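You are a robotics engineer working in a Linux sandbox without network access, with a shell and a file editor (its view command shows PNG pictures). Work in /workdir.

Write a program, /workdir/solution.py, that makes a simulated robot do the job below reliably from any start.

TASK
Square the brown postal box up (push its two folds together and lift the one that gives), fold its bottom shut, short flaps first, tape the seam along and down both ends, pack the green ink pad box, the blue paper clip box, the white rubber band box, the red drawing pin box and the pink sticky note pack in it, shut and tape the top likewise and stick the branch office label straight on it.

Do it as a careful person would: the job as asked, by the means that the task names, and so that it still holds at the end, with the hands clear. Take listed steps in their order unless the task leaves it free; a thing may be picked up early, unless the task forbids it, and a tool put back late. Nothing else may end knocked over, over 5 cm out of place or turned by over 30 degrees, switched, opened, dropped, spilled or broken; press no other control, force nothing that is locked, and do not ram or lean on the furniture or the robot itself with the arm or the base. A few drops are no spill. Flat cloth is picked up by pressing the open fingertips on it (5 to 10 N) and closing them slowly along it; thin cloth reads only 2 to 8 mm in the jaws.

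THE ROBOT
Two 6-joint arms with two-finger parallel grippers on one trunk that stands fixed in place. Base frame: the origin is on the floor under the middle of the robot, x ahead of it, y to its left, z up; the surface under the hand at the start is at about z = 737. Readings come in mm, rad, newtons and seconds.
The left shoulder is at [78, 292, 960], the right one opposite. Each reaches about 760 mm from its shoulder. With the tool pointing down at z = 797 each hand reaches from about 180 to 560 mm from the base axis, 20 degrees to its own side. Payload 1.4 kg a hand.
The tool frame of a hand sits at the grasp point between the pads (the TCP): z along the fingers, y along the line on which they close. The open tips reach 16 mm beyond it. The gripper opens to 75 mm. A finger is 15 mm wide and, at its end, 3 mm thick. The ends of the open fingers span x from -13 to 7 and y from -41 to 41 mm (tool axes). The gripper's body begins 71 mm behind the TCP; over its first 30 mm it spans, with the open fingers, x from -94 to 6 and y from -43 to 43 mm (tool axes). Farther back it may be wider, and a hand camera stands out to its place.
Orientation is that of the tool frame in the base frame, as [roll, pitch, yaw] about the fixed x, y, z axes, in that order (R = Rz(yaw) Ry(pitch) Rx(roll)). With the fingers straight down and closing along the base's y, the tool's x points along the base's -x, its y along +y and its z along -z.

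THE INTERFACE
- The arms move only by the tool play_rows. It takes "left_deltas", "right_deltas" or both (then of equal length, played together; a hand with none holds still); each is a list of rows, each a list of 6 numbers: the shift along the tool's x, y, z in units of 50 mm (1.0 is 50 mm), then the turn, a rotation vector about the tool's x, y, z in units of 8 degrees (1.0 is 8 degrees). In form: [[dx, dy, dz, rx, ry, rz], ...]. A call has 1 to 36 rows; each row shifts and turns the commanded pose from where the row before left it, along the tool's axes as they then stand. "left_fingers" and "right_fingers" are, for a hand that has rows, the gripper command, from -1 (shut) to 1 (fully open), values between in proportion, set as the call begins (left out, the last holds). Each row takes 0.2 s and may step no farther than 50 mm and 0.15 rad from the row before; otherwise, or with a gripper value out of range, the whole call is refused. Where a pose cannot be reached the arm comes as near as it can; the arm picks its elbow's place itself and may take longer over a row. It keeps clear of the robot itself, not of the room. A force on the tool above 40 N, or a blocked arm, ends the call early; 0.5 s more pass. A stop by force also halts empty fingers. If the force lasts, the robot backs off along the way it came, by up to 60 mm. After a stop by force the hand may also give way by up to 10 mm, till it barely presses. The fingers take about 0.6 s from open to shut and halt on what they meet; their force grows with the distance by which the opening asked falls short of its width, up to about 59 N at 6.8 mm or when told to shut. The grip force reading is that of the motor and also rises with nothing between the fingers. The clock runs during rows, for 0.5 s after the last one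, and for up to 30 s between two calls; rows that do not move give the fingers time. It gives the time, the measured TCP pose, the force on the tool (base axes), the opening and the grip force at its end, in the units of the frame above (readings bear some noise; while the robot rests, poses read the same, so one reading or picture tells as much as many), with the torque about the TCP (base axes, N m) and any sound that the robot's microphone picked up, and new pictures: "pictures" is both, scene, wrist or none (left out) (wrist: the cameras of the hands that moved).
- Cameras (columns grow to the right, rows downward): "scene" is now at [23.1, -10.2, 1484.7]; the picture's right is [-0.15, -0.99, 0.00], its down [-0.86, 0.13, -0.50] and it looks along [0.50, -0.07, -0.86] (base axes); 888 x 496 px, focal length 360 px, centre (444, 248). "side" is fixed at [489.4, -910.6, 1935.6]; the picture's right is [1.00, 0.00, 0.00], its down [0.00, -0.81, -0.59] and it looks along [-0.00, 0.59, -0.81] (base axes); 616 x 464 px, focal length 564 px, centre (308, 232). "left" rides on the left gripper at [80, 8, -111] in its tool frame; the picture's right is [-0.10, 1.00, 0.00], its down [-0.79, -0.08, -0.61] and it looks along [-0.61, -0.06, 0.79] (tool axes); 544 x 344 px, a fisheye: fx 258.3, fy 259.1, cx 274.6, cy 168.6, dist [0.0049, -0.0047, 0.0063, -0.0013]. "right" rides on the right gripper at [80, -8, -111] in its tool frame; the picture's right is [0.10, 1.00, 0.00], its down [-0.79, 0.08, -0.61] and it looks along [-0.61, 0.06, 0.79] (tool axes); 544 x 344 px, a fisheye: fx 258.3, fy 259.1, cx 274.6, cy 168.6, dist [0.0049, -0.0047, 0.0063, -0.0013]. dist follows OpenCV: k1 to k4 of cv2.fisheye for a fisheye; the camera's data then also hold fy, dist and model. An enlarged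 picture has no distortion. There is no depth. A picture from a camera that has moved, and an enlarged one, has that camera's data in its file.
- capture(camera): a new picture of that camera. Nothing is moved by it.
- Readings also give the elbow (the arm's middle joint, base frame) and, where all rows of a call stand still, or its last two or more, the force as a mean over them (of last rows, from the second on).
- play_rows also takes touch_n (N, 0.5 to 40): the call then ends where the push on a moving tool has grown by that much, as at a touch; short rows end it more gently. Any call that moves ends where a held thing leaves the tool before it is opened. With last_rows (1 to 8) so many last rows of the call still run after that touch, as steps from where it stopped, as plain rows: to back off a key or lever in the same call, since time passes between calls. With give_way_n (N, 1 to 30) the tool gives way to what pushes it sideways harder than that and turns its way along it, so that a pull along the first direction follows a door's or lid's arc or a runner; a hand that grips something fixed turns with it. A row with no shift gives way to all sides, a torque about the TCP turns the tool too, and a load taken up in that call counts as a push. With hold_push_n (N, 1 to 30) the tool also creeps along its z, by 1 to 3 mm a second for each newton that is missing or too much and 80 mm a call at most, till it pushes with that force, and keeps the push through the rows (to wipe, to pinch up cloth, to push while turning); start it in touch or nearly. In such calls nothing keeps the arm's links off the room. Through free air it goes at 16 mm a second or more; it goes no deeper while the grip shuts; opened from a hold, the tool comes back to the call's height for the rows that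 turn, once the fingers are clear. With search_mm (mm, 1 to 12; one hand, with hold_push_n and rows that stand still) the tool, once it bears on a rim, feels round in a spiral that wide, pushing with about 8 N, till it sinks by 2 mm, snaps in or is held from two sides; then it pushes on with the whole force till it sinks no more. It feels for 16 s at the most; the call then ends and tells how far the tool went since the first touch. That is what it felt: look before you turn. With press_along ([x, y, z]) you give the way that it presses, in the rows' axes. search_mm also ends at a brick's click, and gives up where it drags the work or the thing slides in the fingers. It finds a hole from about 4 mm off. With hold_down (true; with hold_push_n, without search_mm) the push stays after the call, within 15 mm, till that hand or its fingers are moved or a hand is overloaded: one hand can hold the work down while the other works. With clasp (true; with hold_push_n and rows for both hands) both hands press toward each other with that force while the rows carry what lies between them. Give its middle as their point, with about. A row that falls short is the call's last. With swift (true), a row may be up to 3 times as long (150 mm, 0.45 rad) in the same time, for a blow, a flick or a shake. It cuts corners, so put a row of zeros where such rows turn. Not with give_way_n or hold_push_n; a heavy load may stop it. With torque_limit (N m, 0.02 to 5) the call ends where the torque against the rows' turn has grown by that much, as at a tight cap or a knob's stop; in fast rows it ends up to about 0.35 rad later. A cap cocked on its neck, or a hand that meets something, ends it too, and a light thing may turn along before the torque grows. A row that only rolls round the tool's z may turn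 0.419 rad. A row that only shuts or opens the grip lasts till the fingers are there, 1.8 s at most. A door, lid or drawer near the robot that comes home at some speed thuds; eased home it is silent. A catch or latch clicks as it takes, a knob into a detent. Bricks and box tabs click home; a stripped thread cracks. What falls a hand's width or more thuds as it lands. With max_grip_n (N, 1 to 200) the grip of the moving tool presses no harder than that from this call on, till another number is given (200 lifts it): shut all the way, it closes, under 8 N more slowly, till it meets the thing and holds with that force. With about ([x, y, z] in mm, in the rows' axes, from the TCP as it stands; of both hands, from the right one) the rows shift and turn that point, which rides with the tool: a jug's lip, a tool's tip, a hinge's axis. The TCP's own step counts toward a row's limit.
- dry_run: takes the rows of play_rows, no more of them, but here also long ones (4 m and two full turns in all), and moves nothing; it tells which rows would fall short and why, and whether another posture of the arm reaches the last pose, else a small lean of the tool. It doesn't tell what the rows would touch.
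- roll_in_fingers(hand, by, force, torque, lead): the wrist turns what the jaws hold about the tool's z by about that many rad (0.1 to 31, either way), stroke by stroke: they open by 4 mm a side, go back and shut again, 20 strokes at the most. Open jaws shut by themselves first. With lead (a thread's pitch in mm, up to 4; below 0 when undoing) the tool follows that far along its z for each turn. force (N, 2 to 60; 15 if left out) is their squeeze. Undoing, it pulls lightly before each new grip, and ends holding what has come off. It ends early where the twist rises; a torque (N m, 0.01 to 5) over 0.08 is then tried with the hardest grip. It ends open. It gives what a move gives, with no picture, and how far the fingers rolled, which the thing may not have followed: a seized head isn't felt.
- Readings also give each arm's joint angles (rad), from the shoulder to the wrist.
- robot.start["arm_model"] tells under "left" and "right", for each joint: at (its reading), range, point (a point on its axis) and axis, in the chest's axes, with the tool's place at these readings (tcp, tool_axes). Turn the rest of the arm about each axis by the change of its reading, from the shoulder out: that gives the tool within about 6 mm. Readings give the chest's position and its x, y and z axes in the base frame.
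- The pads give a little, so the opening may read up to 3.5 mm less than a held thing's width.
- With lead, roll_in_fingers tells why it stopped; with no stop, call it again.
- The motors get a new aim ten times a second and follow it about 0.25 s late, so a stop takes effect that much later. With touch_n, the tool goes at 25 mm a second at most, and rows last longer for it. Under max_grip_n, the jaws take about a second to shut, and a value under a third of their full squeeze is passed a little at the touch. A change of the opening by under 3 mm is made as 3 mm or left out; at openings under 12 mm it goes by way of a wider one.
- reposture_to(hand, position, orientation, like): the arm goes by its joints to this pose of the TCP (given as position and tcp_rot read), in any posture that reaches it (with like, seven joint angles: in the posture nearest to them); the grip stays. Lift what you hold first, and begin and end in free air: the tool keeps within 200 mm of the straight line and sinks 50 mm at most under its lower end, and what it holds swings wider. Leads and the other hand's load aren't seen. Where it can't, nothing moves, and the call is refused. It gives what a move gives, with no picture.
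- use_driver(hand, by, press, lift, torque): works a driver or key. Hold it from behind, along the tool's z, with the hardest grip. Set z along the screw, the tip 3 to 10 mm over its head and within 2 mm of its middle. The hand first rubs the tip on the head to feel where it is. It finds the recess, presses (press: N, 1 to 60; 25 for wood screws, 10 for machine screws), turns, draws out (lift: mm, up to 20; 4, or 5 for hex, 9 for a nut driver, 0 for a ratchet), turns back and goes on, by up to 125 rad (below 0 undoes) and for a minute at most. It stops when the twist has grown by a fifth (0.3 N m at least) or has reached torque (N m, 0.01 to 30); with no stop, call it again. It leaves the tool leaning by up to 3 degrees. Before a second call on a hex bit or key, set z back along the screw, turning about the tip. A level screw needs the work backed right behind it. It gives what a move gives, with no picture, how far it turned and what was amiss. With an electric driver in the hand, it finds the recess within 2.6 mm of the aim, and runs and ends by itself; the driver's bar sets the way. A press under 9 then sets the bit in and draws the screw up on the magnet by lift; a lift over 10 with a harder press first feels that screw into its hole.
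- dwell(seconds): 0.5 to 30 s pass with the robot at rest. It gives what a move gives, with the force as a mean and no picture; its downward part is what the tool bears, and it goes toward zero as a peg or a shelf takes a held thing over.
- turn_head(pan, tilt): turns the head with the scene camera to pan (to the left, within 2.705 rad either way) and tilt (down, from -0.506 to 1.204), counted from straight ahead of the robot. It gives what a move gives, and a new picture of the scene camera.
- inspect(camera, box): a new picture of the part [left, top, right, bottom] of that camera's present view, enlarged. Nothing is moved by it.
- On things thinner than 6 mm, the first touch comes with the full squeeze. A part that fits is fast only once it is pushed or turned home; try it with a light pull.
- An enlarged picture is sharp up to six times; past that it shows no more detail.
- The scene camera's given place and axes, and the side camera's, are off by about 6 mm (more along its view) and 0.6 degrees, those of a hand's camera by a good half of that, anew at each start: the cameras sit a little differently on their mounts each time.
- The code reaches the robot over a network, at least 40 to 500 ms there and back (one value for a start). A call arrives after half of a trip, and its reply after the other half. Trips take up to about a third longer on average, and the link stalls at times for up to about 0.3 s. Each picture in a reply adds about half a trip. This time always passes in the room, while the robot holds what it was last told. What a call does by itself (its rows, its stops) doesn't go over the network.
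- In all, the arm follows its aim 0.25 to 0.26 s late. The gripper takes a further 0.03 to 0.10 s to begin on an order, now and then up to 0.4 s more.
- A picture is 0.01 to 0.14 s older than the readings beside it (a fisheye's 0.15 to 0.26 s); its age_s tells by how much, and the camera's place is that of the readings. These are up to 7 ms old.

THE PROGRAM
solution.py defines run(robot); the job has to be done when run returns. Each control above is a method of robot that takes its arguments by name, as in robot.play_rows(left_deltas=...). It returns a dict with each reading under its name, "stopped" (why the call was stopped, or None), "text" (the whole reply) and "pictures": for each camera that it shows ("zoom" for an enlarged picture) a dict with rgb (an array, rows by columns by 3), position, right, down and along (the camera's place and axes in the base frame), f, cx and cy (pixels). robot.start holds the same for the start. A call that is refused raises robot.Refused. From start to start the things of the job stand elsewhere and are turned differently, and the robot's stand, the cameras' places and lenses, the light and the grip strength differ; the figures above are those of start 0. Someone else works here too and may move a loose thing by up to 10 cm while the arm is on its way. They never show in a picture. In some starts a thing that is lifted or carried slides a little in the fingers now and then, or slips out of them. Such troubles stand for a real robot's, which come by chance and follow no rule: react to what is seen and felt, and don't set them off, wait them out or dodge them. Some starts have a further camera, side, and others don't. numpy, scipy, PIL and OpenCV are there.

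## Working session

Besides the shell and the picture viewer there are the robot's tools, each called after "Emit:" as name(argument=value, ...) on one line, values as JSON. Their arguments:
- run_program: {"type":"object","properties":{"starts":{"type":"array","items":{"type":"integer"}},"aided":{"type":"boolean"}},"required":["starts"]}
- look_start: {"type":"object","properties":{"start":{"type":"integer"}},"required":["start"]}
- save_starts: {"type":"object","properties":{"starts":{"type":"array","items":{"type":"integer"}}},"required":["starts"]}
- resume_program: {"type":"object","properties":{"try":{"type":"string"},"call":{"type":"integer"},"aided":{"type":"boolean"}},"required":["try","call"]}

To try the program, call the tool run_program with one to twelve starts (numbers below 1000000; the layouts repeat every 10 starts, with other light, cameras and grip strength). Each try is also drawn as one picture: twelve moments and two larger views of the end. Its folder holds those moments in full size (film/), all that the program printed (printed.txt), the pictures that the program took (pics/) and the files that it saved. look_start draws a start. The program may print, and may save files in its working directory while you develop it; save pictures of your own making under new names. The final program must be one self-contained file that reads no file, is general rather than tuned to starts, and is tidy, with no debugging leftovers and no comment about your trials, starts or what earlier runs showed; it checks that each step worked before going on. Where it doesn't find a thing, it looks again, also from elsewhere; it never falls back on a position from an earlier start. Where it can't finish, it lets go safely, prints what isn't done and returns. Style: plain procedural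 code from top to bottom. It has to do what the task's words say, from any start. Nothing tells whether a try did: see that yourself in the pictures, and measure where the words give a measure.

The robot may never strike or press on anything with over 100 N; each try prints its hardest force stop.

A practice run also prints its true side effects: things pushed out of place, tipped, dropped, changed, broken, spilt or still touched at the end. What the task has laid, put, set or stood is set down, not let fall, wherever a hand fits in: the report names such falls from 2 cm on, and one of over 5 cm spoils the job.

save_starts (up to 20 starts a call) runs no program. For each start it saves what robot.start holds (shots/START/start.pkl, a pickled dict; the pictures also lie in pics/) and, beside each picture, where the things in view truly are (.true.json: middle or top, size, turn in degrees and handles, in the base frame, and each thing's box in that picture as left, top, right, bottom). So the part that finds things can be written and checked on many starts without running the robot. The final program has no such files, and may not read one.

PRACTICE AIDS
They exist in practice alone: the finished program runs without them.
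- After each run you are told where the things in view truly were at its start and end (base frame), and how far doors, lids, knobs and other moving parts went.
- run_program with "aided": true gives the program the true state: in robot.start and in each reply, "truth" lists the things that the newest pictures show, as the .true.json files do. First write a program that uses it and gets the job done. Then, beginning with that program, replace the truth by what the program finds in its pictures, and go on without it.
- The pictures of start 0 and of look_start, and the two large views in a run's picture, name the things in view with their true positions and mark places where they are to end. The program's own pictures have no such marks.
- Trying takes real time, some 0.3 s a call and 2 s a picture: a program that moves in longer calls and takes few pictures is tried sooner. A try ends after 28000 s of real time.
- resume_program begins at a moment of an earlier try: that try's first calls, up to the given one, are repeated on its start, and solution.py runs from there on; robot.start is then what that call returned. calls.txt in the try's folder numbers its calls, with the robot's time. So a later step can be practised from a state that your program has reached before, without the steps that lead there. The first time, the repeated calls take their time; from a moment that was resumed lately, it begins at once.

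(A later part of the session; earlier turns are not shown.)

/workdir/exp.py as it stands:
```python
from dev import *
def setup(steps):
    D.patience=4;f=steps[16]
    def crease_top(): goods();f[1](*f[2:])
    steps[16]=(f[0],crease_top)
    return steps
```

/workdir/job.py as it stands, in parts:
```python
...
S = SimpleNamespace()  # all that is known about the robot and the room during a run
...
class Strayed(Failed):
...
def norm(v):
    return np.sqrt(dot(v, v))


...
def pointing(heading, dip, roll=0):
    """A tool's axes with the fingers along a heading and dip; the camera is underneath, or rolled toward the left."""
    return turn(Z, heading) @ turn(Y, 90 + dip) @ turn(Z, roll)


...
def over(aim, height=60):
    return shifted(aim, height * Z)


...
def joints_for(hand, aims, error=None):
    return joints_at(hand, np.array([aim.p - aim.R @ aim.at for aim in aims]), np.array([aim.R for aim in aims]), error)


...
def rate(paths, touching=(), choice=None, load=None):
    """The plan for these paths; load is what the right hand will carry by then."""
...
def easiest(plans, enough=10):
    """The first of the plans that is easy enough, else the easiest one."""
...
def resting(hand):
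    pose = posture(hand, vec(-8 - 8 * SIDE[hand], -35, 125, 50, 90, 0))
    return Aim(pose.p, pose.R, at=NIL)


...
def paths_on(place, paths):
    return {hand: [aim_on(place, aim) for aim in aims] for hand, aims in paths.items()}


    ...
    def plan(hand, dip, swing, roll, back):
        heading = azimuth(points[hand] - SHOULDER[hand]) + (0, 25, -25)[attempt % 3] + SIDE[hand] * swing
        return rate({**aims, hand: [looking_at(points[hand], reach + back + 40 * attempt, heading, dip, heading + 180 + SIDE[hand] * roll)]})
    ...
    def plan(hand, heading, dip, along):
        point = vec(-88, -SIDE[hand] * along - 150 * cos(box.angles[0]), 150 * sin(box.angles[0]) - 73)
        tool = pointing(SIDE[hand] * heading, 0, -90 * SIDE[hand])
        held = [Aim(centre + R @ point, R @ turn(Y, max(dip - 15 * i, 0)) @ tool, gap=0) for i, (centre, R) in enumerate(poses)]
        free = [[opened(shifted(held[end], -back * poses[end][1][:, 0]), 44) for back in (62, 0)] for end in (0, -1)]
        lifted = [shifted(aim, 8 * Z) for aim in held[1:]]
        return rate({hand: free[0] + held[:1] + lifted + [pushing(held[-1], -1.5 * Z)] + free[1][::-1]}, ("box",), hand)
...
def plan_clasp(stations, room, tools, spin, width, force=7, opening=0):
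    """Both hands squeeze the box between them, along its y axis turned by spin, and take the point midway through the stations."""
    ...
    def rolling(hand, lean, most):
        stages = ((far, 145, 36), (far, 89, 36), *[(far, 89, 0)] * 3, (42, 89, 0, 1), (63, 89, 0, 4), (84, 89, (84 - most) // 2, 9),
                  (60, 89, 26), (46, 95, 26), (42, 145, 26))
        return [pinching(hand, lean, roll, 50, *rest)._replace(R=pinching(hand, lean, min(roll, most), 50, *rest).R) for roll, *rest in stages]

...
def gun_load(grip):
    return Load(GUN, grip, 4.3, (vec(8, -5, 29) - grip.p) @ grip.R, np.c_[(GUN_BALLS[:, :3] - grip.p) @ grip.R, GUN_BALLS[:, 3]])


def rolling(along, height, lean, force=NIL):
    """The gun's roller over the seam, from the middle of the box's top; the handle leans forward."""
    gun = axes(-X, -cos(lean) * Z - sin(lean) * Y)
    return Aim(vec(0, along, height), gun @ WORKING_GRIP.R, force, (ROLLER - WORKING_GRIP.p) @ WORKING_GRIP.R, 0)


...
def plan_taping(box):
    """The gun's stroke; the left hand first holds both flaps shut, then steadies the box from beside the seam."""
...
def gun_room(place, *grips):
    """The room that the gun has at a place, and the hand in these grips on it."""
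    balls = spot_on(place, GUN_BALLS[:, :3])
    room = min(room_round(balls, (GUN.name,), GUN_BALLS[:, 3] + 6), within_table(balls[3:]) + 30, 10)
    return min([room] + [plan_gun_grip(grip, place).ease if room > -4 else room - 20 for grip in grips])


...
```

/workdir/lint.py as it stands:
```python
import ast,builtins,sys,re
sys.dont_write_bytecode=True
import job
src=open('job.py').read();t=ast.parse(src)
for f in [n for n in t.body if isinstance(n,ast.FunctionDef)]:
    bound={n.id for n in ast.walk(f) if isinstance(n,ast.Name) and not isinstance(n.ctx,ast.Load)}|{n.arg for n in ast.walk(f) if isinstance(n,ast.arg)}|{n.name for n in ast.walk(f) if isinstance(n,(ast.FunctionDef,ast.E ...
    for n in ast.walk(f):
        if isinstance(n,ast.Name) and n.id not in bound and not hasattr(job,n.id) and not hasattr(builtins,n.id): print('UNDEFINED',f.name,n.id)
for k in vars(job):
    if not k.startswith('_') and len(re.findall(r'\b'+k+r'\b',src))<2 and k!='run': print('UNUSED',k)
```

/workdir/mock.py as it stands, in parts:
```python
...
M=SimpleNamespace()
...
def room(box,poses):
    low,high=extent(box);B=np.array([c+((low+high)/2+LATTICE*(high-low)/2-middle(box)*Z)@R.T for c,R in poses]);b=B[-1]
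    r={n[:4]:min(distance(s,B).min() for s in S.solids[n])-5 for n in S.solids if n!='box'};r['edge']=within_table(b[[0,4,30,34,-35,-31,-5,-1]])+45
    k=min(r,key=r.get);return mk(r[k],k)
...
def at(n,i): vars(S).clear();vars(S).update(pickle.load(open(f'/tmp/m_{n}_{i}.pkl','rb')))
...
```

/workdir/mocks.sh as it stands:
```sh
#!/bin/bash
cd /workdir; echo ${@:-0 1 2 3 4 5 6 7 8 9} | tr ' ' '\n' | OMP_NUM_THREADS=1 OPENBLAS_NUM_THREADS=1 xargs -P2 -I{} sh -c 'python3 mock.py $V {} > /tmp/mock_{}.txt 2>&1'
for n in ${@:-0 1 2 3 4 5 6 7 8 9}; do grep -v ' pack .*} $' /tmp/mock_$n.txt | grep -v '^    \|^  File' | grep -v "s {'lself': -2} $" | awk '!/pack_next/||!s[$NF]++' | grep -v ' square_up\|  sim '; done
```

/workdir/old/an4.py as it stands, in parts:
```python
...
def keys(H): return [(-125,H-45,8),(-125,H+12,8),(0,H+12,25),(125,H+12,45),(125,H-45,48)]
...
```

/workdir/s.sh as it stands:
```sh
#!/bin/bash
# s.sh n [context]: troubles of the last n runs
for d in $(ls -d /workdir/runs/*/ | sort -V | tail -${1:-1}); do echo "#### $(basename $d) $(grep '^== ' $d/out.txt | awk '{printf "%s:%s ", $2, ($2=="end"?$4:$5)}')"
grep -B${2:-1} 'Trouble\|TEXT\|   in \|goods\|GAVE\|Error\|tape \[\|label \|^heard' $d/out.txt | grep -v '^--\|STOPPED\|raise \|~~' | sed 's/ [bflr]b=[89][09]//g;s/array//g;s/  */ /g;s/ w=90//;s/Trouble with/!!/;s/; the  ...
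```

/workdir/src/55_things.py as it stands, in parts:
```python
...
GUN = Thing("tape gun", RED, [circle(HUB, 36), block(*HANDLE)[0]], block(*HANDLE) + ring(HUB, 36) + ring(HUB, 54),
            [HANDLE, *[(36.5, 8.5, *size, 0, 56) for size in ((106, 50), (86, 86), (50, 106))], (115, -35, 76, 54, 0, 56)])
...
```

```bash
cd /workdir && cat > t.py <<'EOF'
from mock import *
import mock
_p=job.play
def play(paths,**o):
    M.r={};_p(paths,**o);low={k:int(v) for k,v in M.r.items() if v<-2.9}
    if low: print([f.name+':'+str(f.lineno) for f in traceback.extract_stack()[2:-1]],low,S.arm['right'].aim.p)
job.play=play
for n,i in [tuple(map(int,a.split(':'))) for a in sys.argv[1:]]:
    at(n,i);M.rows=M.calls=0;M.was={h:75 for h in HANDS};M.touch=[GUN.name];M.nobox=False;STEPS[i][1](*STEPS[i][2:])
EOF
cp t.py which.py; python3 t.py 1:8 4:8 8:8 8:22 0:16| grep '^\['; grep -n "def look_from" -B1 -A12 src/55_things.py | cut -c1-200; grep -n "def look_for" -A22 src/55_things.py | cut -c1-200
```

```text
['lay_strip:1949', 'travel:508'] {'rq3': -10} [640.8 -11.5 927.8]
['lay_strip:1951', 'move:335'] {'rq3': -10} [640.8 -11.5 927.8]
['lay_strip:1954', 'roll_along:1939', 'move:335'] {'rq3': -3} [625.5  -5.4 908.8]
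['lay_strip:1949', 'travel:508'] {'rq3': -10} [655.8  19.4 913.8]
['lay_strip:1951', 'move:335'] {'rq3': -10} [655.8  19.4 913.8]
['lay_strip:1954', 'roll_along:1939', 'move:335'] {'rq3': -10} [641.1  26.9 894.8]
['lay_strip:1959', 'roll_along:1939', 'move:335'] {'l:box': -4} [439.1 129.3 910.8]
['turn_gun:1874', 'move:335'] {'r:robot': -5} [ 252.4 -333.8  775. ]
['turn_gun:1874', 'move:335'] {'r:robot': -12} [ 315.7 -367.4  775. ]
192:def look_for(thing, hand):
193-    """Find a thing anew near where it was last seen, from several sides if need be."""
194-    last = S.place[thing.name]
195-    for attempt in range(3):
196-        views = look_at({hand: last[:3] + 40 * Z}, 290, attempt) + [close_up("scene", last[:3], 240)]
197-        place = find(thing, views, last[:3], 130 + 60 * attempt)
198-        if place is not None and norm(place - last) > 20:  # it may have left the board, so its height is taken anew
199-            views += look_at({hand: place[:3] + 40 * Z}, 250, 1 + attempt % 2)
200-            place = find(thing, views, np.r_[place[:2], S.table + BOARD_HEIGHT / 2 * (thing in GOODS)], 30, rise=6)
201-        if place is not None:
202-            return note(thing, place)
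203-    raise Failed(f"the {thing.name} was not found")
204-
205-
206-def fit_box(views, leeway, reach=110, spin=30, others=()):
207-    """Fit the postal box to the pictures, as it is noted or in one of the other stances; leeway is that of its angles."""
208-    fits = [(fit(views, carton(box.lying, box.lower_flaps), np.r_[S.box.place[:2], S.table, S.box.place[3], box.angles],
209-                 np.r_[reach, reach, 3, spin, leeway], int(reach * spin * 2)), box) for box in (S.box, *others)]
210-    (values, _, quality), box = max(fits, key=lambda pair: pair[0].support)
211-    print("   box", values[[0, 1, 3, 4, 5, 6, 7, 8]].round().astype(int), "moved", (values[:4] - S.box.place)[[0, 1, 3]].round().astype(int), "q %.2f" % quality, "OTHER" * (box is not S.box), end=
212-    if quality > 0.13:
213-        note_box(place=vec(*values[:2], S.table, values[3]), angles=values[4:], lying=box.lying, lower_flaps=box.lower_flaps)
214-    return quality > 0.13
```

```bash
cd /workdir && ./ed <<'EOF'
sub('10','(512 - norm(span)) / 2','(505 - norm(span)) / 2')
sub('70','FIRST_HALF = [[rolling(-142, -TAB, 0), rolling(-126','FIRST_HALF = [[rolling(-140, 15, 8), rolling(-140, -TAB, 0), rolling(-126')
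sub('70','over(first["right"], 70)','first["right"]')
sub('70','gun_room(start + (place - start) * share) for','gun_room(start + (place - start) * share, grip) for')
EOF
./mocks.sh 2>&1 | cut -c1-200 | tail -60 | grep -v "16 crease.*box\|label.*branch': -[0-9]} $"
```

```text
L 0 [417. -60. 736.  -9.]
L 1 [568. 119. 744.  25.]
  10 set_for_packing [-83  59  -4] 4s  0lreach@0 4lreach@0
  20 turn_for_taping [-33 -83  34] 2s  4rq6+@1
L 2 [469. 143. 748.  14.]
  7 turn_for_taping [-28 -72  54] 4s  2edge
L 3 [478.  71. 750. -12.]
  20 turn_for_taping [-47  69  92] 11s  4rq6+@1
L 4 [556. 168. 730.  10.]
  2 stand_up [ -94 -106   -2] 14s  1lq4-@0
  3 crease_short_flap [ -94 -106   -2] 5s  4rreach@0
  4 crease_short_flap [ -94 -106   -2] 0s  4rreach@0
  5 fold_near_flap [ -94 -106   -2] 1s  4rreach@0
  7 turn_for_taping [ -45 -106   58] 12s  4tape
  9 overturn [10  9  9] 3s  FAILED the arms have no roo @bring_box,next_stage -inf
L 5 [402.  53. 732.   7.]
  2 stand_up [-42 -42 -13] 27s  4r:rob@0
  7 turn_for_taping [ 29 -73  54] 7s  4rq3+@0
  8 tape_seam [ 29 -73  54] 3s {'lq4': -86, 'lself': -33} 
  21 tape_seam [  41 -111   41] 2s {'lq4': -70, 'lself': -18} 
L 6 [457. -46. 742.   3.]
  20 turn_for_taping [-1  1 44] 1s  4lq6+@8
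L 7 [441. -59. 730. -15.]
  23 stick_label [-16 -47  52] 1s {'r:branch': -6} 2rq3+@0
L 8 [458. -89. 734. -21.]
L 9 [ 481. -118.  739.   -4.]
  7 turn_for_taping [ 10 -19  49] 1s  4rreach@10
```

```bash
cd /workdir && ./ed <<'EOF'
sub('70','''    def plan(stroke, holds):''','''    def plan(stroke, rise, holds):''')
sub('70','''        return easiest(rate(paths_on(top, {"left": [hold] * len(stroke), "right": stroke}), ("box", GUN.name), load=gun_load(WORKING_GRIP)) for hold in holds)''',
'''        ways = ({"left": [hold] * len(stroke) + [over(hold, rise)] * 2, "right": stroke + stroke[::len(stroke) - 1]} for hold in holds)
        return easiest(rate(paths_on(top, way), ("box", GUN.name), load=gun_load(WORKING_GRIP)) for way in ways)''')
sub('70','''plan(sum(FIRST_HALF, []), (Aim(vec(0, 78, 4), pointing(heading, dip), -21 * Z, TIP, 75)
''','''plan(sum(FIRST_HALF, []), 70, (Aim(vec(0, 78, 4), pointing(heading, dip), -21 * Z, TIP, 75)
    ''')
sub('70','''plan(sum(SECOND_HALF, []), (Aim(vec(60, along, 4), pointing(heading, dip), -18 * Z, TIP, 0)
''','''plan(sum(SECOND_HALF, []), 40, (Aim(vec(60, along, 4), pointing(heading, dip), -18 * Z, TIP, 0)
    ''')
sub('62','''    if box.lower_flaps or box.angles[1] == 90:
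        return easiest(plan_clasp(stations, room, tools, spin, 230, opening=44) for spin, tools in CORNER_TOOLS.items())
    stations[-1][3] += np.clip(place[3] - box.place[3], -2, 2)  # it lags as it is turned
    return easiest(plan_clasp(stations, room, tools, *way) for way in ((0, 227), (-90, 157)) for tools in SLIDING_TOOLS)''',
'''    taped = box.lower_flaps or box.angles[1] == 90
    by_corners = easiest(plan_clasp(stations, room, tools, spin, 230, opening=44) for spin, tools in CORNER_TOOLS.items() if taped)
    if by_corners.ease >= min(room, 2):
        return by_corners
    stations[-1][3] += np.clip(place[3] - box.place[3], -2, 2)  # it lags as it is turned
    ways = ((0, 227, 10 if box.lower_flaps else 8), (-90, 157, 7))
    return easiest((by_corners, easiest(plan_clasp(stations, room, tools, *way) for way in ways for tools in SLIDING_TOOLS)))''')
sub('62','and by two corners once that is taped','and best by two corners once that is taped')
EOF
./mocks.sh 1 4 5 2 2>&1 | cut -c1-200 | tail -60 | grep -v "16 crease.*box\|label.*branch': -[0-9]} $"
```

```text
L 1 [568. 119. 744.  25.]
L 4 [556. 168. 730.  10.]
  2 stand_up [ -94 -106   -2] 14s  1lq4-@0
  3 crease_short_flap [ -94 -106   -2] 5s  4rreach@0
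  4 crease_short_flap [ -94 -106   -2] 0s  4rreach@0
  5 fold_near_flap [ -94 -106   -2] 1s  4rreach@0
  7 turn_for_taping [ -45 -106   58] 13s  4tape
  9 overturn [ 37  55 -11] 5s  4lq5-@8
L 5 [402.  53. 732.   7.]
  2 stand_up [-42 -42 -13] 26s  4r:rob@0
  7 turn_for_taping [ 29 -73  54] 7s  4rq3+@0
  8 tape_seam [ 29 -73  54] 3s {'lq4': -86, 'lself': -33} 
  21 tape_seam [  41 -111   41] 2s {'lq4': -70, 'lself': -18} 
L 2 [469. 143. 748.  14.]
  7 turn_for_taping [-28 -72  54] 4s  2edge
```

```bash
cd /workdir && python3 which.py 5:8 5:21 | grep '^\['; grep -n "def lay_strip" job.py; cat > t.py <<'EOF'
from mock import *
at(5,8);f,s=plan_taping(S.box).choice
for h in (f['left'],s['left']): print(joints_for('left',[over(h,r) for r in (0,30,70)])[0].round(),h.R[:,2],h.p)
print(joints_for('left',[resting('left')]))
EOF
python3 t.py; grep -n "def resting" -A8 src/*.py | cut -c1-200
```

```text
['lay_strip:1953', 'travel:508'] {'lq4': -86, 'lself': -33} [553.8 -87.4 915.8]
['lay_strip:1953', 'travel:508'] {'lq4': -70, 'lself': -18} [ 546.  -151.9  841.6]
1950:def lay_strip(first, second):
[[ 46.   4. 125.   7.  98.   9.]
 [ 46.   2. 120.  14.  98.   9.]
 [ 46.  -0. 113.  24.  98.   9.]] [ 0.6 -0.4 -0.7] [362.6  17.4 904.8]
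[[ 19.  26.  99.  29.  40. -56.]
 [ 19.  24.  95.  35.  40. -57.]
 [ 19.  22.  87.  44.  40. -57.]] [ 0.  -0.8 -0.6] [442.3  42.1 904.8]
(array([[  0., -35., 125.,  50.,  90.,  -0.]]), array([38.]))
src/40_camera.py:80:def resting(hand):
src/40_camera.py-81-    pose = posture(hand, vec(-8 - 8 * SIDE[hand], -35, 125, 50, 90, 0))
src/40_camera.py-82-    return Aim(pose.p, pose.R, at=NIL)
src/40_camera.py-83-
src/40_camera.py-84-
src/40_camera.py-85-def look_from(goals):
src/40_camera.py-86-    """Take the hands to these aims, an idle one out of the way, and return their pictures from there."""
src/40_camera.py-87-    travel({**{hand: resting(hand) for hand in HANDS if not S.arm[hand].load}, **goals}, rest=4, pictures="wrist")
src/40_camera.py-88-    for hand in goals:
```

```bash
cd /workdir && ./ed <<'EOF'
sub('30','''        centres, radii = centres[:, 4:], radii[4:]
''','''        room.append(norm((centres[:, 13] - SHOULDER[hand])[:, :2]) - 70)  # right over the shoulder, the arm would swing round
        centres, radii = centres[:, 4:], radii[4:]
''')
EOF
python3 which.py 5:8 5:21 | grep '^\['; cat exp.py | head -3
```

```text
from dev import *
def setup(steps):
    D.patience=4;f=steps[16]
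Traceback (most recent call last):
  File "/workdir/which.py", line 9, in <module>
    at(n,i);M.rows=M.calls=0;M.was={h:75 for h in HANDS};M.touch=[GUN.name];M.nobox=False;STEPS[i][1](*STEPS[i][2:])
                                                                                          ~~~~~~~~~~~^^^^^^^^^^^^^^^
  File "/workdir/job.py", line 1973, in tape_seam
    take_gun(easiest(plan_gun_grip(grip, S.place[GUN.name]) for grip in PLAIN_GRIPS).choice)
             ~~~~~~~^^^^^^^^^^^^^^^^^^^^^^^^^^^^^^^^^^^^^^^^^^^^^^^^^^^^^^^^^^^^^^^^
  File "/workdir/job.py", line 434, in easiest
    for plan in plans:
                ^^^^^
  File "/workdir/job.py", line 1973, in <genexpr>
    take_gun(easiest(plan_gun_grip(grip, S.place[GUN.name]) for grip in PLAIN_GRIPS).choice)
                     ~~~~~~~~~~~~~^^^^^^^^^^^^^^^^^^^^^^^^^
  File "/workdir/job.py", line 1871, in plan_gun_grip
    return rate({"right": aims + [over(aim) for aim in aims]}, (GUN.name, "table"), grip, NOTHING)
  File "/workdir/mock.py", line 54, in rate
    P=_rate(paths,touching,choice,load);r={};cov={}
  File "/workdir/job.py", line 428, in rate
    return Plan(min(spare, clearance(covers, touching).min()), paths, choice)
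                           ~~~~~~~~~^^^^^^^^^^^^^^^^^^
  File "/workdir/job.py", line 407, in clearance
    room.append(norm((centres[:, 13] - SHOULDER[hand])[:, :2]) - 70)  # right over the shoulder, the arm would swing round
                                                ^^^^
NameError: name 'hand' is not defined
```

Emit:
run_program(starts=[21,22,24,25,27,29], aided=true)

```text
start 21: the program ran to its end; ended at 0 s after 0 calls; force stops 0; side effects: none; picture: runs/101_start21/film.png
truly, at the start (base frame, mm): green ink pad box middle [455.0, 477.0, 769.0], turned -86.0 degrees; brown postal box inside top [500.0, 170.0, 828.0], turned -65.0 degrees; blue paper clip box middle [345.0, 469.0, 771.0], turned -86.0 degrees; white rubber band box middle [529.0, 392.0, 773.0], turned -86.0 degrees; red drawing pin box middle [348.0, 379.0, 772.0], turned -86.0 degrees; pink sticky note pack middle [435.0, 385.0, 774.0], turned -86.0 degrees; branch office label middle [605.0, -331.0, 825.0], turned -74.0 degrees; brown postal box back bottom flap middle [523.0, 15.0, 760.0], turned to 0.0 degrees (shut 90.0, open 0.0); brown postal box front bottom flap middle [460.0, 151.0, 751.0], turned to 0.0 degrees (shut 90.0, open 0.0); brown postal box left bottom flap middle [448.0, 185.0, 758.0], turned to 0.0 degrees (shut 90.0, open 0.0); brown postal box right bottom flap middle [541.0, -15.0, 754.0], turned to -0.0 degrees (shut 90.0, open 0.0); goods board middle [436.0, 430.0, 754.0], turned -86.0 degrees; brown postal box back wall middle [599.0, 50.0, 760.0], turned to 178.0 degrees (shut 90.0, open 0.0); brown postal box left wall middle [521.0, 218.0, 758.0], turned to 2.0 degrees (shut 90.0, open 0.0); red tape gun middle [577.0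, -171.0, 779.0], turned 13.0 degrees
truly, at the end (base frame, mm): green ink pad box middle [455.0, 477.0, 769.0], turned -86.0 degrees; brown postal box inside top [500.0, 170.0, 828.0], turned -65.0 degrees; blue paper clip box middle [345.0, 469.0, 771.0], turned -86.0 degrees; white rubber band box middle [529.0, 392.0, 773.0], turned -86.0 degrees; red drawing pin box middle [348.0, 379.0, 772.0], turned -86.0 degrees; pink sticky note pack middle [435.0, 385.0, 774.0], turned -86.0 degrees; branch office label middle [605.0, -331.0, 825.0], turned -74.0 degrees; brown postal box back bottom flap middle [523.0, 15.0, 760.0], turned to 0.0 degrees (shut 90.0, open 0.0); brown postal box front bottom flap middle [460.0, 151.0, 751.0], turned to 0.0 degrees (shut 90.0, open 0.0); brown postal box left bottom flap middle [448.0, 185.0, 758.0], turned to 0.0 degrees (shut 90.0, open 0.0); brown postal box right bottom flap middle [541.0, -15.0, 754.0], turned to -0.0 degrees (shut 90.0, open 0.0); goods board middle [436.0, 430.0, 754.0], turned -86.0 degrees; brown postal box back wall middle [599.0, 50.0, 760.0], turned to 178.0 degrees (shut 90.0, open 0.0); brown postal box left wall middle [521.0, 218.0, 758.0], turned to 2.0 degrees (shut 90.0, open 0.0); red tape gun middle [577.0, -171.0, 779.0], turned 13.0 degrees
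truly, parts that move: brown postal box back bottom flap turns from 90 (shut) to 0 (open) degrees: 0 at the start, 0 to 0 on the way, 0 at the end; brown postal box front bottom flap turns from 90 (shut) to 0 (open) degrees: 0 at the start, 0 to 0 on the way, 0 at the end; brown postal box left bottom flap turns from 90 (shut) to 0 (open) degrees: 0 at the start, 0 to 0 on the way, 0 at the end; brown postal box right bottom flap turns from 90 (shut) to 0 (open) degrees: -0 at the start, -0 to -0 on the way, -0 at the end; brown postal box back wall turns from 90 (shut) to 0 (open) degrees: 178 at the start, 178 to 178 on the way, 178 at the end; brown postal box left wall turns from 90 (shut) to 0 (open) degrees: 2 at the start, 2 to 2 on the way, 2 at the end

start 22: the program ran to its end; ended at 0 s after 0 calls; force stops 0; side effects: none; picture: runs/101_start22/film.png
truly, at the start (base frame, mm): green ink pad box middle [392.0, 503.0, 757.0], turned -75.0 degrees; brown postal box inside top [412.0, 206.0, 816.0], turned -76.0 degrees; blue paper clip box middle [286.0, 475.0, 759.0], turned -75.0 degrees; white rubber band box middle [481.0, 433.0, 761.0], turned -75.0 degrees; red drawing pin box middle [305.0, 387.0, 760.0], turned -75.0 degrees; pink sticky note pack middle [390.0, 409.0, 762.0], turned -75.0 degrees; branch office label middle [580.0, -300.0, 813.0], turned -52.0 degrees; brown postal box back bottom flap middle [405.0, 50.0, 749.0], turned to 0.0 degrees (shut 90.0, open 0.0); brown postal box front bottom flap middle [369.0, 195.0, 740.0], turned to 0.0 degrees (shut 90.0, open 0.0); brown postal box left bottom flap middle [364.0, 230.0, 746.0], turned to 0.0 degrees (shut 90.0, open 0.0); brown postal box back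 wall middle [486.0, 70.0, 749.0], turned to 178.0 degrees (shut 90.0, open 0.0); brown postal box right wall middle [495.0, 35.0, 742.0], turned to 2.0 degrees (shut 90.0, open 0.0); goods board middle [382.0, 454.0, 742.0], turned -75.0 degrees; brown postal box left wall middle [442.0, 249.0, 746.0], turned to 2.0 degrees (shut 90.0, open 0.0); red tape gun middle [519.0, -138.0, 767.0], turned 13.0 degrees; brown postal box back top flap middle [567.0, 90.0, 749.0], turned to 0.0 degrees (shut 90.0, open 0.0)
truly, at the end (base frame, mm): green ink pad box middle [392.0, 503.0, 757.0], turned -75.0 degrees; brown postal box inside top [412.0, 206.0, 816.0], turned -76.0 degrees; blue paper clip box middle [286.0, 475.0, 759.0], turned -75.0 degrees; white rubber band box middle [481.0, 433.0, 761.0], turned -75.0 degrees; red drawing pin box middle [305.0, 387.0, 760.0], turned -75.0 degrees; pink sticky note pack middle [390.0, 409.0, 762.0], turned -75.0 degrees; branch office label middle [580.0, -300.0, 813.0], turned -52.0 degrees; brown postal box back bottom flap middle [405.0, 50.0, 749.0], turned to 0.0 degrees (shut 90.0, open 0.0); brown postal box front bottom flap middle [369.0, 195.0, 740.0], turned to 0.0 degrees (shut 90.0, open 0.0); brown postal box left bottom flap middle [364.0, 230.0, 746.0], turned to 0.0 degrees (shut 90.0, open 0.0); brown postal box back wall middle [486.0, 70.0, 749.0], turned to 178.0 degrees (shut 90.0, open 0.0); brown postal box right wall middle [495.0, 35.0, 742.0], turned to 2.0 degrees (shut 90.0, open 0.0); goods board middle [382.0, 454.0, 742.0], turned -75.0 degrees; brown postal box left wall middle [442.0, 249.0, 746.0], turned to 2.0 degrees (shut 90.0, open 0.0); red tape gun middle [519.0, -138.0, 767.0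], turned 13.0 degrees; brown postal box back top flap middle [567.0, 90.0, 749.0], turned to 0.0 degrees (shut 90.0, open 0.0)
truly, parts that move: brown postal box back bottom flap turns from 90 (shut) to 0 (open) degrees: 0 at the start, 0 to 0 on the way, 0 at the end; brown postal box front bottom flap turns from 90 (shut) to 0 (open) degrees: 0 at the start, 0 to 0 on the way, 0 at the end; brown postal box left bottom flap turns from 90 (shut) to 0 (open) degrees: 0 at the start, 0 to 0 on the way, 0 at the end; brown postal box back wall turns from 90 (shut) to 0 (open) degrees: 178 at the start, 178 to 178 on the way, 178 at the end; brown postal box right wall turns from 90 (shut) to 0 (open) degrees: 2 at the start, 2 to 2 on the way, 2 at the end; brown postal box left wall turns from 90 (shut) to 0 (open) degrees: 2 at the start, 2 to 2 on the way, 2 at the end; brown postal box back top flap turns from 90 (shut) to 0 (open) degrees: 0 at the start, 0 to 0 on the way, 0 at the end

start 24: the program ran to its end; ended at 0 s after 0 calls; force stops 0; side effects: none; picture: runs/101_start24/film.png
truly, at the start (base frame, mm): brown postal box middle [543.0, 242.0, 744.0], turned -80.0 degrees; green ink pad box middle [467.0, 529.0, 761.0], turned -76.0 degrees; brown postal box inside top [504.0, 236.0, 820.0], turned -80.0 degrees; blue paper clip box middle [360.0, 503.0, 763.0], turned -76.0 degrees; white rubber band box middle [555.0, 457.0, 765.0], turned -76.0 degrees; red drawing pin box middle [378.0, 414.0, 764.0], turned -76.0 degrees; pink sticky note pack middle [463.0, 435.0, 766.0], turned -76.0 degrees; branch office label middle [691.0, -253.0, 817.0], turned -83.0 degrees; brown postal box back bottom flap middle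 [485.0, 80.0, 753.0], turned to 0.0 degrees (shut 90.0, open 0.0); goods board middle [457.0, 480.0, 746.0], turned -76.0 degrees; brown postal box left bottom flap middle [459.0, 264.0, 750.0], turned to 0.0 degrees (shut 90.0, open 0.0); brown postal box front bottom flap middle [460.0, 228.0, 744.0], turned to 0.0 degrees (shut 90.0, open 0.0); brown postal box back wall middle [568.0, 94.0, 753.0], turned to 178.0 degrees (shut 90.0, open 0.0); brown postal box left wall middle [537.0, 277.0, 750.0], turned to 2.0 degrees (shut 90.0, open 0.0); red tape gun middle [603.0, -110.0, 771.0], turned 15.0 degrees
truly, at the end (base frame, mm): brown postal box middle [543.0, 242.0, 744.0], turned -80.0 degrees; green ink pad box middle [467.0, 529.0, 761.0], turned -76.0 degrees; brown postal box inside top [504.0, 236.0, 820.0], turned -80.0 degrees; blue paper clip box middle [360.0, 503.0, 763.0], turned -76.0 degrees; white rubber band box middle [555.0, 457.0, 765.0], turned -76.0 degrees; red drawing pin box middle [378.0, 414.0, 764.0], turned -76.0 degrees; pink sticky note pack middle [463.0, 435.0, 766.0], turned -76.0 degrees; branch office label middle [691.0, -253.0, 817.0], turned -83.0 degrees; brown postal box back bottom flap middle [485.0, 80.0, 753.0], turned to 0.0 degrees (shut 90.0, open 0.0); goods board middle [457.0, 480.0, 746.0], turned -76.0 degrees; brown postal box left bottom flap middle [459.0, 264.0, 750.0], turned to 0.0 degrees (shut 90.0, open 0.0); brown postal box front bottom flap middle [460.0, 228.0, 744.0], turned to 0.0 degrees (shut 90.0, open 0.0); brown postal box back wall middle [568.0, 94.0, 753.0], turned to 178.0 degrees (shut 90.0, open 0.0); brown postal box left wall middle [537.0, 277.0, 750.0], turned to 2.0 degrees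 (shut 90.0, open 0.0); red tape gun middle [603.0, -110.0, 771.0], turned 15.0 degrees
truly, parts that move: brown postal box back bottom flap turns from 90 (shut) to 0 (open) degrees: 0 at the start, 0 to 0 on the way, 0 at the end; brown postal box left bottom flap turns from 90 (shut) to 0 (open) degrees: 0 at the start, 0 to 0 on the way, 0 at the end; brown postal box front bottom flap turns from 90 (shut) to 0 (open) degrees: 0 at the start, 0 to 0 on the way, 0 at the end; brown postal box back wall turns from 90 (shut) to 0 (open) degrees: 178 at the start, 178 to 178 on the way, 178 at the end; brown postal box left wall turns from 90 (shut) to 0 (open) degrees: 2 at the start, 2 to 2 on the way, 2 at the end

start 25: the program ran to its end; ended at 0 s after 0 calls; force stops 0; side effects: none; picture: runs/101_start25/film.png
truly, at the start (base frame, mm): brown postal box middle [392.0, 127.0, 734.0], turned -83.0 degrees; green ink pad box middle [379.0, 445.0, 751.0], turned -88.0 degrees; brown postal box inside top [353.0, 123.0, 810.0], turned -83.0 degrees; blue paper clip box middle [269.0, 441.0, 753.0], turned -88.0 degrees; white rubber band box middle [450.0, 357.0, 755.0], turned -88.0 degrees; red drawing pin box middle [268.0, 351.0, 754.0], turned -88.0 degrees; pink sticky note pack middle [356.0, 354.0, 756.0], turned -88.0 degrees; branch office label middle [471.0, -401.0, 807.0], turned -57.0 degrees; goods board middle [358.0, 399.0, 736.0], turned -88.0 degrees; label feeder middle [493.0, -387.0, 769.0], turned -57.0 degrees; red tape gun middle [408.0, -223.0, 761.0], turned 8.0 degrees; brown postal box left wall middle [388.0, 162.0, 740.0], turned to 2.0 degrees (shut 90.0, open 0.0); brown postal box right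 bottom flap middle [334.0, -66.0, 736.0], turned to -0.0 degrees (shut 90.0, open 0.0); brown postal box left bottom flap middle [309.0, 153.0, 740.0], turned to 0.0 degrees (shut 90.0, open 0.0); brown postal box left top flap middle [468.0, 171.0, 740.0], turned to 0.0 degrees (shut 90.0, open 0.0); brown postal box right wall middle [413.0, -57.0, 736.0], turned to 2.0 degrees (shut 90.0, open 0.0)
truly, at the end (base frame, mm): brown postal box middle [392.0, 127.0, 734.0], turned -83.0 degrees; green ink pad box middle [379.0, 445.0, 751.0], turned -88.0 degrees; brown postal box inside top [353.0, 123.0, 810.0], turned -83.0 degrees; blue paper clip box middle [269.0, 441.0, 753.0], turned -88.0 degrees; white rubber band box middle [450.0, 357.0, 755.0], turned -88.0 degrees; red drawing pin box middle [268.0, 351.0, 754.0], turned -88.0 degrees; pink sticky note pack middle [356.0, 354.0, 756.0], turned -88.0 degrees; branch office label middle [471.0, -401.0, 807.0], turned -57.0 degrees; goods board middle [358.0, 399.0, 736.0], turned -88.0 degrees; label feeder middle [493.0, -387.0, 769.0], turned -57.0 degrees; red tape gun middle [408.0, -223.0, 761.0], turned 8.0 degrees; brown postal box left wall middle [388.0, 162.0, 740.0], turned to 2.0 degrees (shut 90.0, open 0.0); brown postal box right bottom flap middle [334.0, -66.0, 736.0], turned to -0.0 degrees (shut 90.0, open 0.0); brown postal box left bottom flap middle [309.0, 153.0, 740.0], turned to 0.0 degrees (shut 90.0, open 0.0); brown postal box left top flap middle [468.0, 171.0, 740.0], turned to 0.0 degrees (shut 90.0, open 0.0); brown postal box right wall middle [413.0, -57.0, 736.0], turned to 2.0 degrees (shut 90.0, open 0.0)
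truly, parts that move: brown postal box left wall turns from 90 (shut) to 0 (open) degrees: 2 at the start, 2 to 2 on the way, 2 at the end; brown postal box right bottom flap turns from 90 (shut) to 0 (open) degrees: -0 at the start, -0 to -0 on the way, -0 at the end; brown postal box left bottom flap turns from 90 (shut) to 0 (open) degrees: 0 at the start, 0 to 0 on the way, 0 at the end; brown postal box left top flap turns from 90 (shut) to 0 (open) degrees: 0 at the start, 0 to 0 on the way, 0 at the end; brown postal box right wall turns from 90 (shut) to 0 (open) degrees: 2 at the start, 2 to 2 on the way, 2 at the end

start 27: the program ran to its end; ended at 0 s after 0 calls; force stops 0; side effects: none; picture: runs/101_start27/film.png
truly, at the start (base frame, mm): green ink pad box middle [502.0, 312.0, 752.0], turned -99.0 degrees; brown postal box inside top [422.0, 24.0, 812.0], turned -105.0 degrees; blue paper clip box middle [393.0, 330.0, 754.0], turned -99.0 degrees; white rubber band box middle [555.0, 213.0, 756.0], turned -99.0 degrees; red drawing pin box middle [375.0, 241.0, 755.0], turned -99.0 degrees; pink sticky note pack middle [462.0, 228.0, 757.0], turned -99.0 degrees; branch office label middle [343.0, -509.0, 809.0], turned -75.0 degrees; label feeder middle [368.0, -502.0, 771.0], turned -75.0 degrees; goods board middle [473.0, 271.0, 737.0], turned -99.0 degrees; red tape gun middle [369.0, -327.0, 762.0], turned -9.0 degrees; brown postal box left bottom flap middle [392.0, 69.0, 742.0], turned to 0.0 degrees (shut 90.0, open 0.0); brown postal box front bottom flap middle [379.0, 36.0, 735.0], turned to 0.0 degrees (shut 90.0, open 0.0); brown postal box left wall middle [469.0, 48.0, 742.0], turned to 2.0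 degrees (shut 90.0, open 0.0); brown postal box left top flap middle [546.0, 26.0, 742.0], turned to 0.0 degrees (shut 90.0, open 0.0); brown postal box front top flap middle [541.0, -9.0, 735.0], turned to 0.0 degrees (shut 90.0, open 0.0); brown postal box right wall middle [411.0, -165.0, 738.0], turned to 2.0 degrees (shut 90.0, open 0.0)
truly, at the end (base frame, mm): green ink pad box middle [502.0, 312.0, 752.0], turned -99.0 degrees; brown postal box inside top [422.0, 24.0, 812.0], turned -105.0 degrees; blue paper clip box middle [393.0, 330.0, 754.0], turned -99.0 degrees; white rubber band box middle [555.0, 213.0, 756.0], turned -99.0 degrees; red drawing pin box middle [375.0, 241.0, 755.0], turned -99.0 degrees; pink sticky note pack middle [462.0, 228.0, 757.0], turned -99.0 degrees; branch office label middle [343.0, -509.0, 809.0], turned -75.0 degrees; label feeder middle [368.0, -502.0, 771.0], turned -75.0 degrees; goods board middle [473.0, 271.0, 737.0], turned -99.0 degrees; red tape gun middle [369.0, -327.0, 762.0], turned -9.0 degrees; brown postal box left bottom flap middle [392.0, 69.0, 742.0], turned to 0.0 degrees (shut 90.0, open 0.0); brown postal box front bottom flap middle [379.0, 36.0, 735.0], turned to 0.0 degrees (shut 90.0, open 0.0); brown postal box left wall middle [469.0, 48.0, 742.0], turned to 2.0 degrees (shut 90.0, open 0.0); brown postal box left top flap middle [546.0, 26.0, 742.0], turned to 0.0 degrees (shut 90.0, open 0.0); brown postal box front top flap middle [541.0, -9.0, 735.0], turned to 0.0 degrees (shut 90.0, open 0.0); brown postal box right wall middle [411.0, -165.0, 738.0], turned to 2.0 degrees (shut 90.0, open 0.0)
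truly, parts that move: brown postal box left bottom flap turns from 90 (shut) to 0 (open) degrees: 0 at the start, 0 to 0 on the way, 0 at the end; brown postal box front bottom flap turns from 90 (shut) to 0 (open) degrees: 0 at the start, 0 to 0 on the way, 0 at the end; brown postal box left wall turns from 90 (shut) to 0 (open) degrees: 2 at the start, 2 to 2 on the way, 2 at the end; brown postal box left top flap turns from 90 (shut) to 0 (open) degrees: 0 at the start, 0 to 0 on the way, 0 at the end; brown postal box front top flap turns from 90 (shut) to 0 (open) degrees: 0 at the start, 0 to 0 on the way, 0 at the end; brown postal box right wall turns from 90 (shut) to 0 (open) degrees: 2 at the start, 2 to 2 on the way, 2 at the end

start 29: the program ran to its end; ended at 0 s after 0 calls; force stops 0; side effects: none; picture: runs/101_start29/film.png
truly, at the start (base frame, mm): brown postal box middle [486.0, -43.0, 746.0], turned -94.0 degrees; green ink pad box middle [562.0, 263.0, 764.0], turned -100.0 degrees; brown postal box inside top [446.0, -40.0, 823.0], turned -94.0 degrees; blue paper clip box middle [453.0, 282.0, 766.0], turned -100.0 degrees; white rubber band box middle [614.0, 163.0, 768.0], turned -100.0 degrees; red drawing pin box middle [434.0, 194.0, 767.0], turned -100.0 degrees; pink sticky note pack middle [521.0, 179.0, 769.0], turned -100.0 degrees; branch office label middle [451.0, -566.0, 820.0], turned -80.0 degrees; brown postal box back bottom flap middle [393.0, -187.0, 756.0], turned to 0.0 degrees (shut 90.0, open 0.0); brown postal box front bottom flap middle [402.0, -37.0, 746.0], turned to 0.0 degrees (shut 90.0, open 0.0); brown postal box right bottom flap middle [394.0, -222.0, 749.0], turned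 to -0.0 degrees (shut 90.0, open 0.0); brown postal box left bottom flap middle [408.0, -3.0, 753.0], turned to 0.0 degrees (shut 90.0, open 0.0); brown postal box back wall middle [476.0, -192.0, 756.0], turned to 178.0 degrees (shut 90.0, open 0.0); goods board middle [533.0, 223.0, 749.0], turned -100.0 degrees; brown postal box right wall middle [474.0, -228.0, 749.0], turned to 2.0 degrees (shut 90.0, open 0.0); brown postal box left wall middle [488.0, -8.0, 753.0], turned to 2.0 degrees (shut 90.0, open 0.0)
truly, at the end (base frame, mm): brown postal box middle [486.0, -43.0, 746.0], turned -94.0 degrees; green ink pad box middle [562.0, 263.0, 764.0], turned -100.0 degrees; brown postal box inside top [446.0, -40.0, 823.0], turned -94.0 degrees; blue paper clip box middle [453.0, 282.0, 766.0], turned -100.0 degrees; white rubber band box middle [614.0, 163.0, 768.0], turned -100.0 degrees; red drawing pin box middle [434.0, 194.0, 767.0], turned -100.0 degrees; pink sticky note pack middle [521.0, 179.0, 769.0], turned -100.0 degrees; branch office label middle [451.0, -566.0, 820.0], turned -80.0 degrees; brown postal box back bottom flap middle [393.0, -187.0, 756.0], turned to 0.0 degrees (shut 90.0, open 0.0); brown postal box front bottom flap middle [402.0, -37.0, 746.0], turned to 0.0 degrees (shut 90.0, open 0.0); brown postal box right bottom flap middle [394.0, -222.0, 749.0], turned to -0.0 degrees (shut 90.0, open 0.0); brown postal box left bottom flap middle [408.0, -3.0, 753.0], turned to 0.0 degrees (shut 90.0, open 0.0); brown postal box back wall middle [476.0, -192.0, 756.0], turned to 178.0 degrees (shut 90.0, open 0.0); goods board middle [533.0, 223.0, 749.0], turned -100.0 degrees; brown postal box right wall middle [474.0, -228.0,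 749.0], turned to 2.0 degrees (shut 90.0, open 0.0); brown postal box left wall middle [488.0, -8.0, 753.0], turned to 2.0 degrees (shut 90.0, open 0.0)
truly, parts that move: brown postal box back bottom flap turns from 90 (shut) to 0 (open) degrees: 0 at the start, 0 to 0 on the way, 0 at the end; brown postal box front bottom flap turns from 90 (shut) to 0 (open) degrees: 0 at the start, 0 to 0 on the way, 0 at the end; brown postal box right bottom flap turns from 90 (shut) to 0 (open) degrees: -0 at the start, -0 to -0 on the way, -0 at the end; brown postal box left bottom flap turns from 90 (shut) to 0 (open) degrees: 0 at the start, 0 to 0 on the way, 0 at the end; brown postal box back wall turns from 90 (shut) to 0 (open) degrees: 178 at the start, 178 to 178 on the way, 178 at the end; brown postal box right wall turns from 90 (shut) to 0 (open) degrees: 2 at the start, 2 to 2 on the way, 2 at the end; brown postal box left wall turns from 90 (shut) to 0 (open) degrees: 2 at the start, 2 to 2 on the way, 2 at the end
```

```bash
cd /workdir && ./s.sh 6 0
```

```text
#### 101_start21 0:0 
NameError: name 'hand' is not defined
#### 101_start22 0:0 
NameError: name 'hand' is not defined
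#### 101_start24 0:0 
NameError: name 'hand' is not defined
#### 101_start25 0:0 
NameError: name 'hand' is not defined
#### 101_start27 0:0 
NameError: name 'hand' is not defined
#### 101_start29 0:0 
NameError: name 'hand' is not defined
```

```bash
cd /workdir && cat >> lint.py <<'EOF'

import symtable as _st,builtins as _b
_top=_st.symtable(open('/workdir/job.py').read(),'job','exec');_known={s.get_name() for s in _top.get_symbols() if s.is_assigned() or s.is_imported()}|set(dir(_b))
def _walk(t):
    for s in t.get_symbols():
        if s.is_global() and s.is_referenced() and s.get_name() not in _known: print('UNDEFINED',s.get_name(),'in',t.get_name())
    for c in t.get_children(): _walk(c)
_walk(_top)
EOF
python3 lint.py; ./ed <<'EOF'
sub('30','''    for centres, radii in [covers[hand] for hand in covers if hand in moving]:
''','''    for hand in covers.keys() & moving:
        centres, radii = covers[hand]
''')
EOF
./mocks.sh 5 7 | grep -v "16 crease.*box\|label.*branch': -[0-9]} $"
```

```text
L 5 [402.  53. 732.   7.]
  2 stand_up [-42 -42 -13] 27s  4r:rob@0
  7 turn_for_taping [ 29 -73  54] 7s  4rq3+@0
L 7 [441. -59. 730. -15.]
  9 overturn [11 74  7] 7s  4lq5-@8
  23 stick_label [-17 -41  52] 2s {'r:branch': -6} 2rq3+@0
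```

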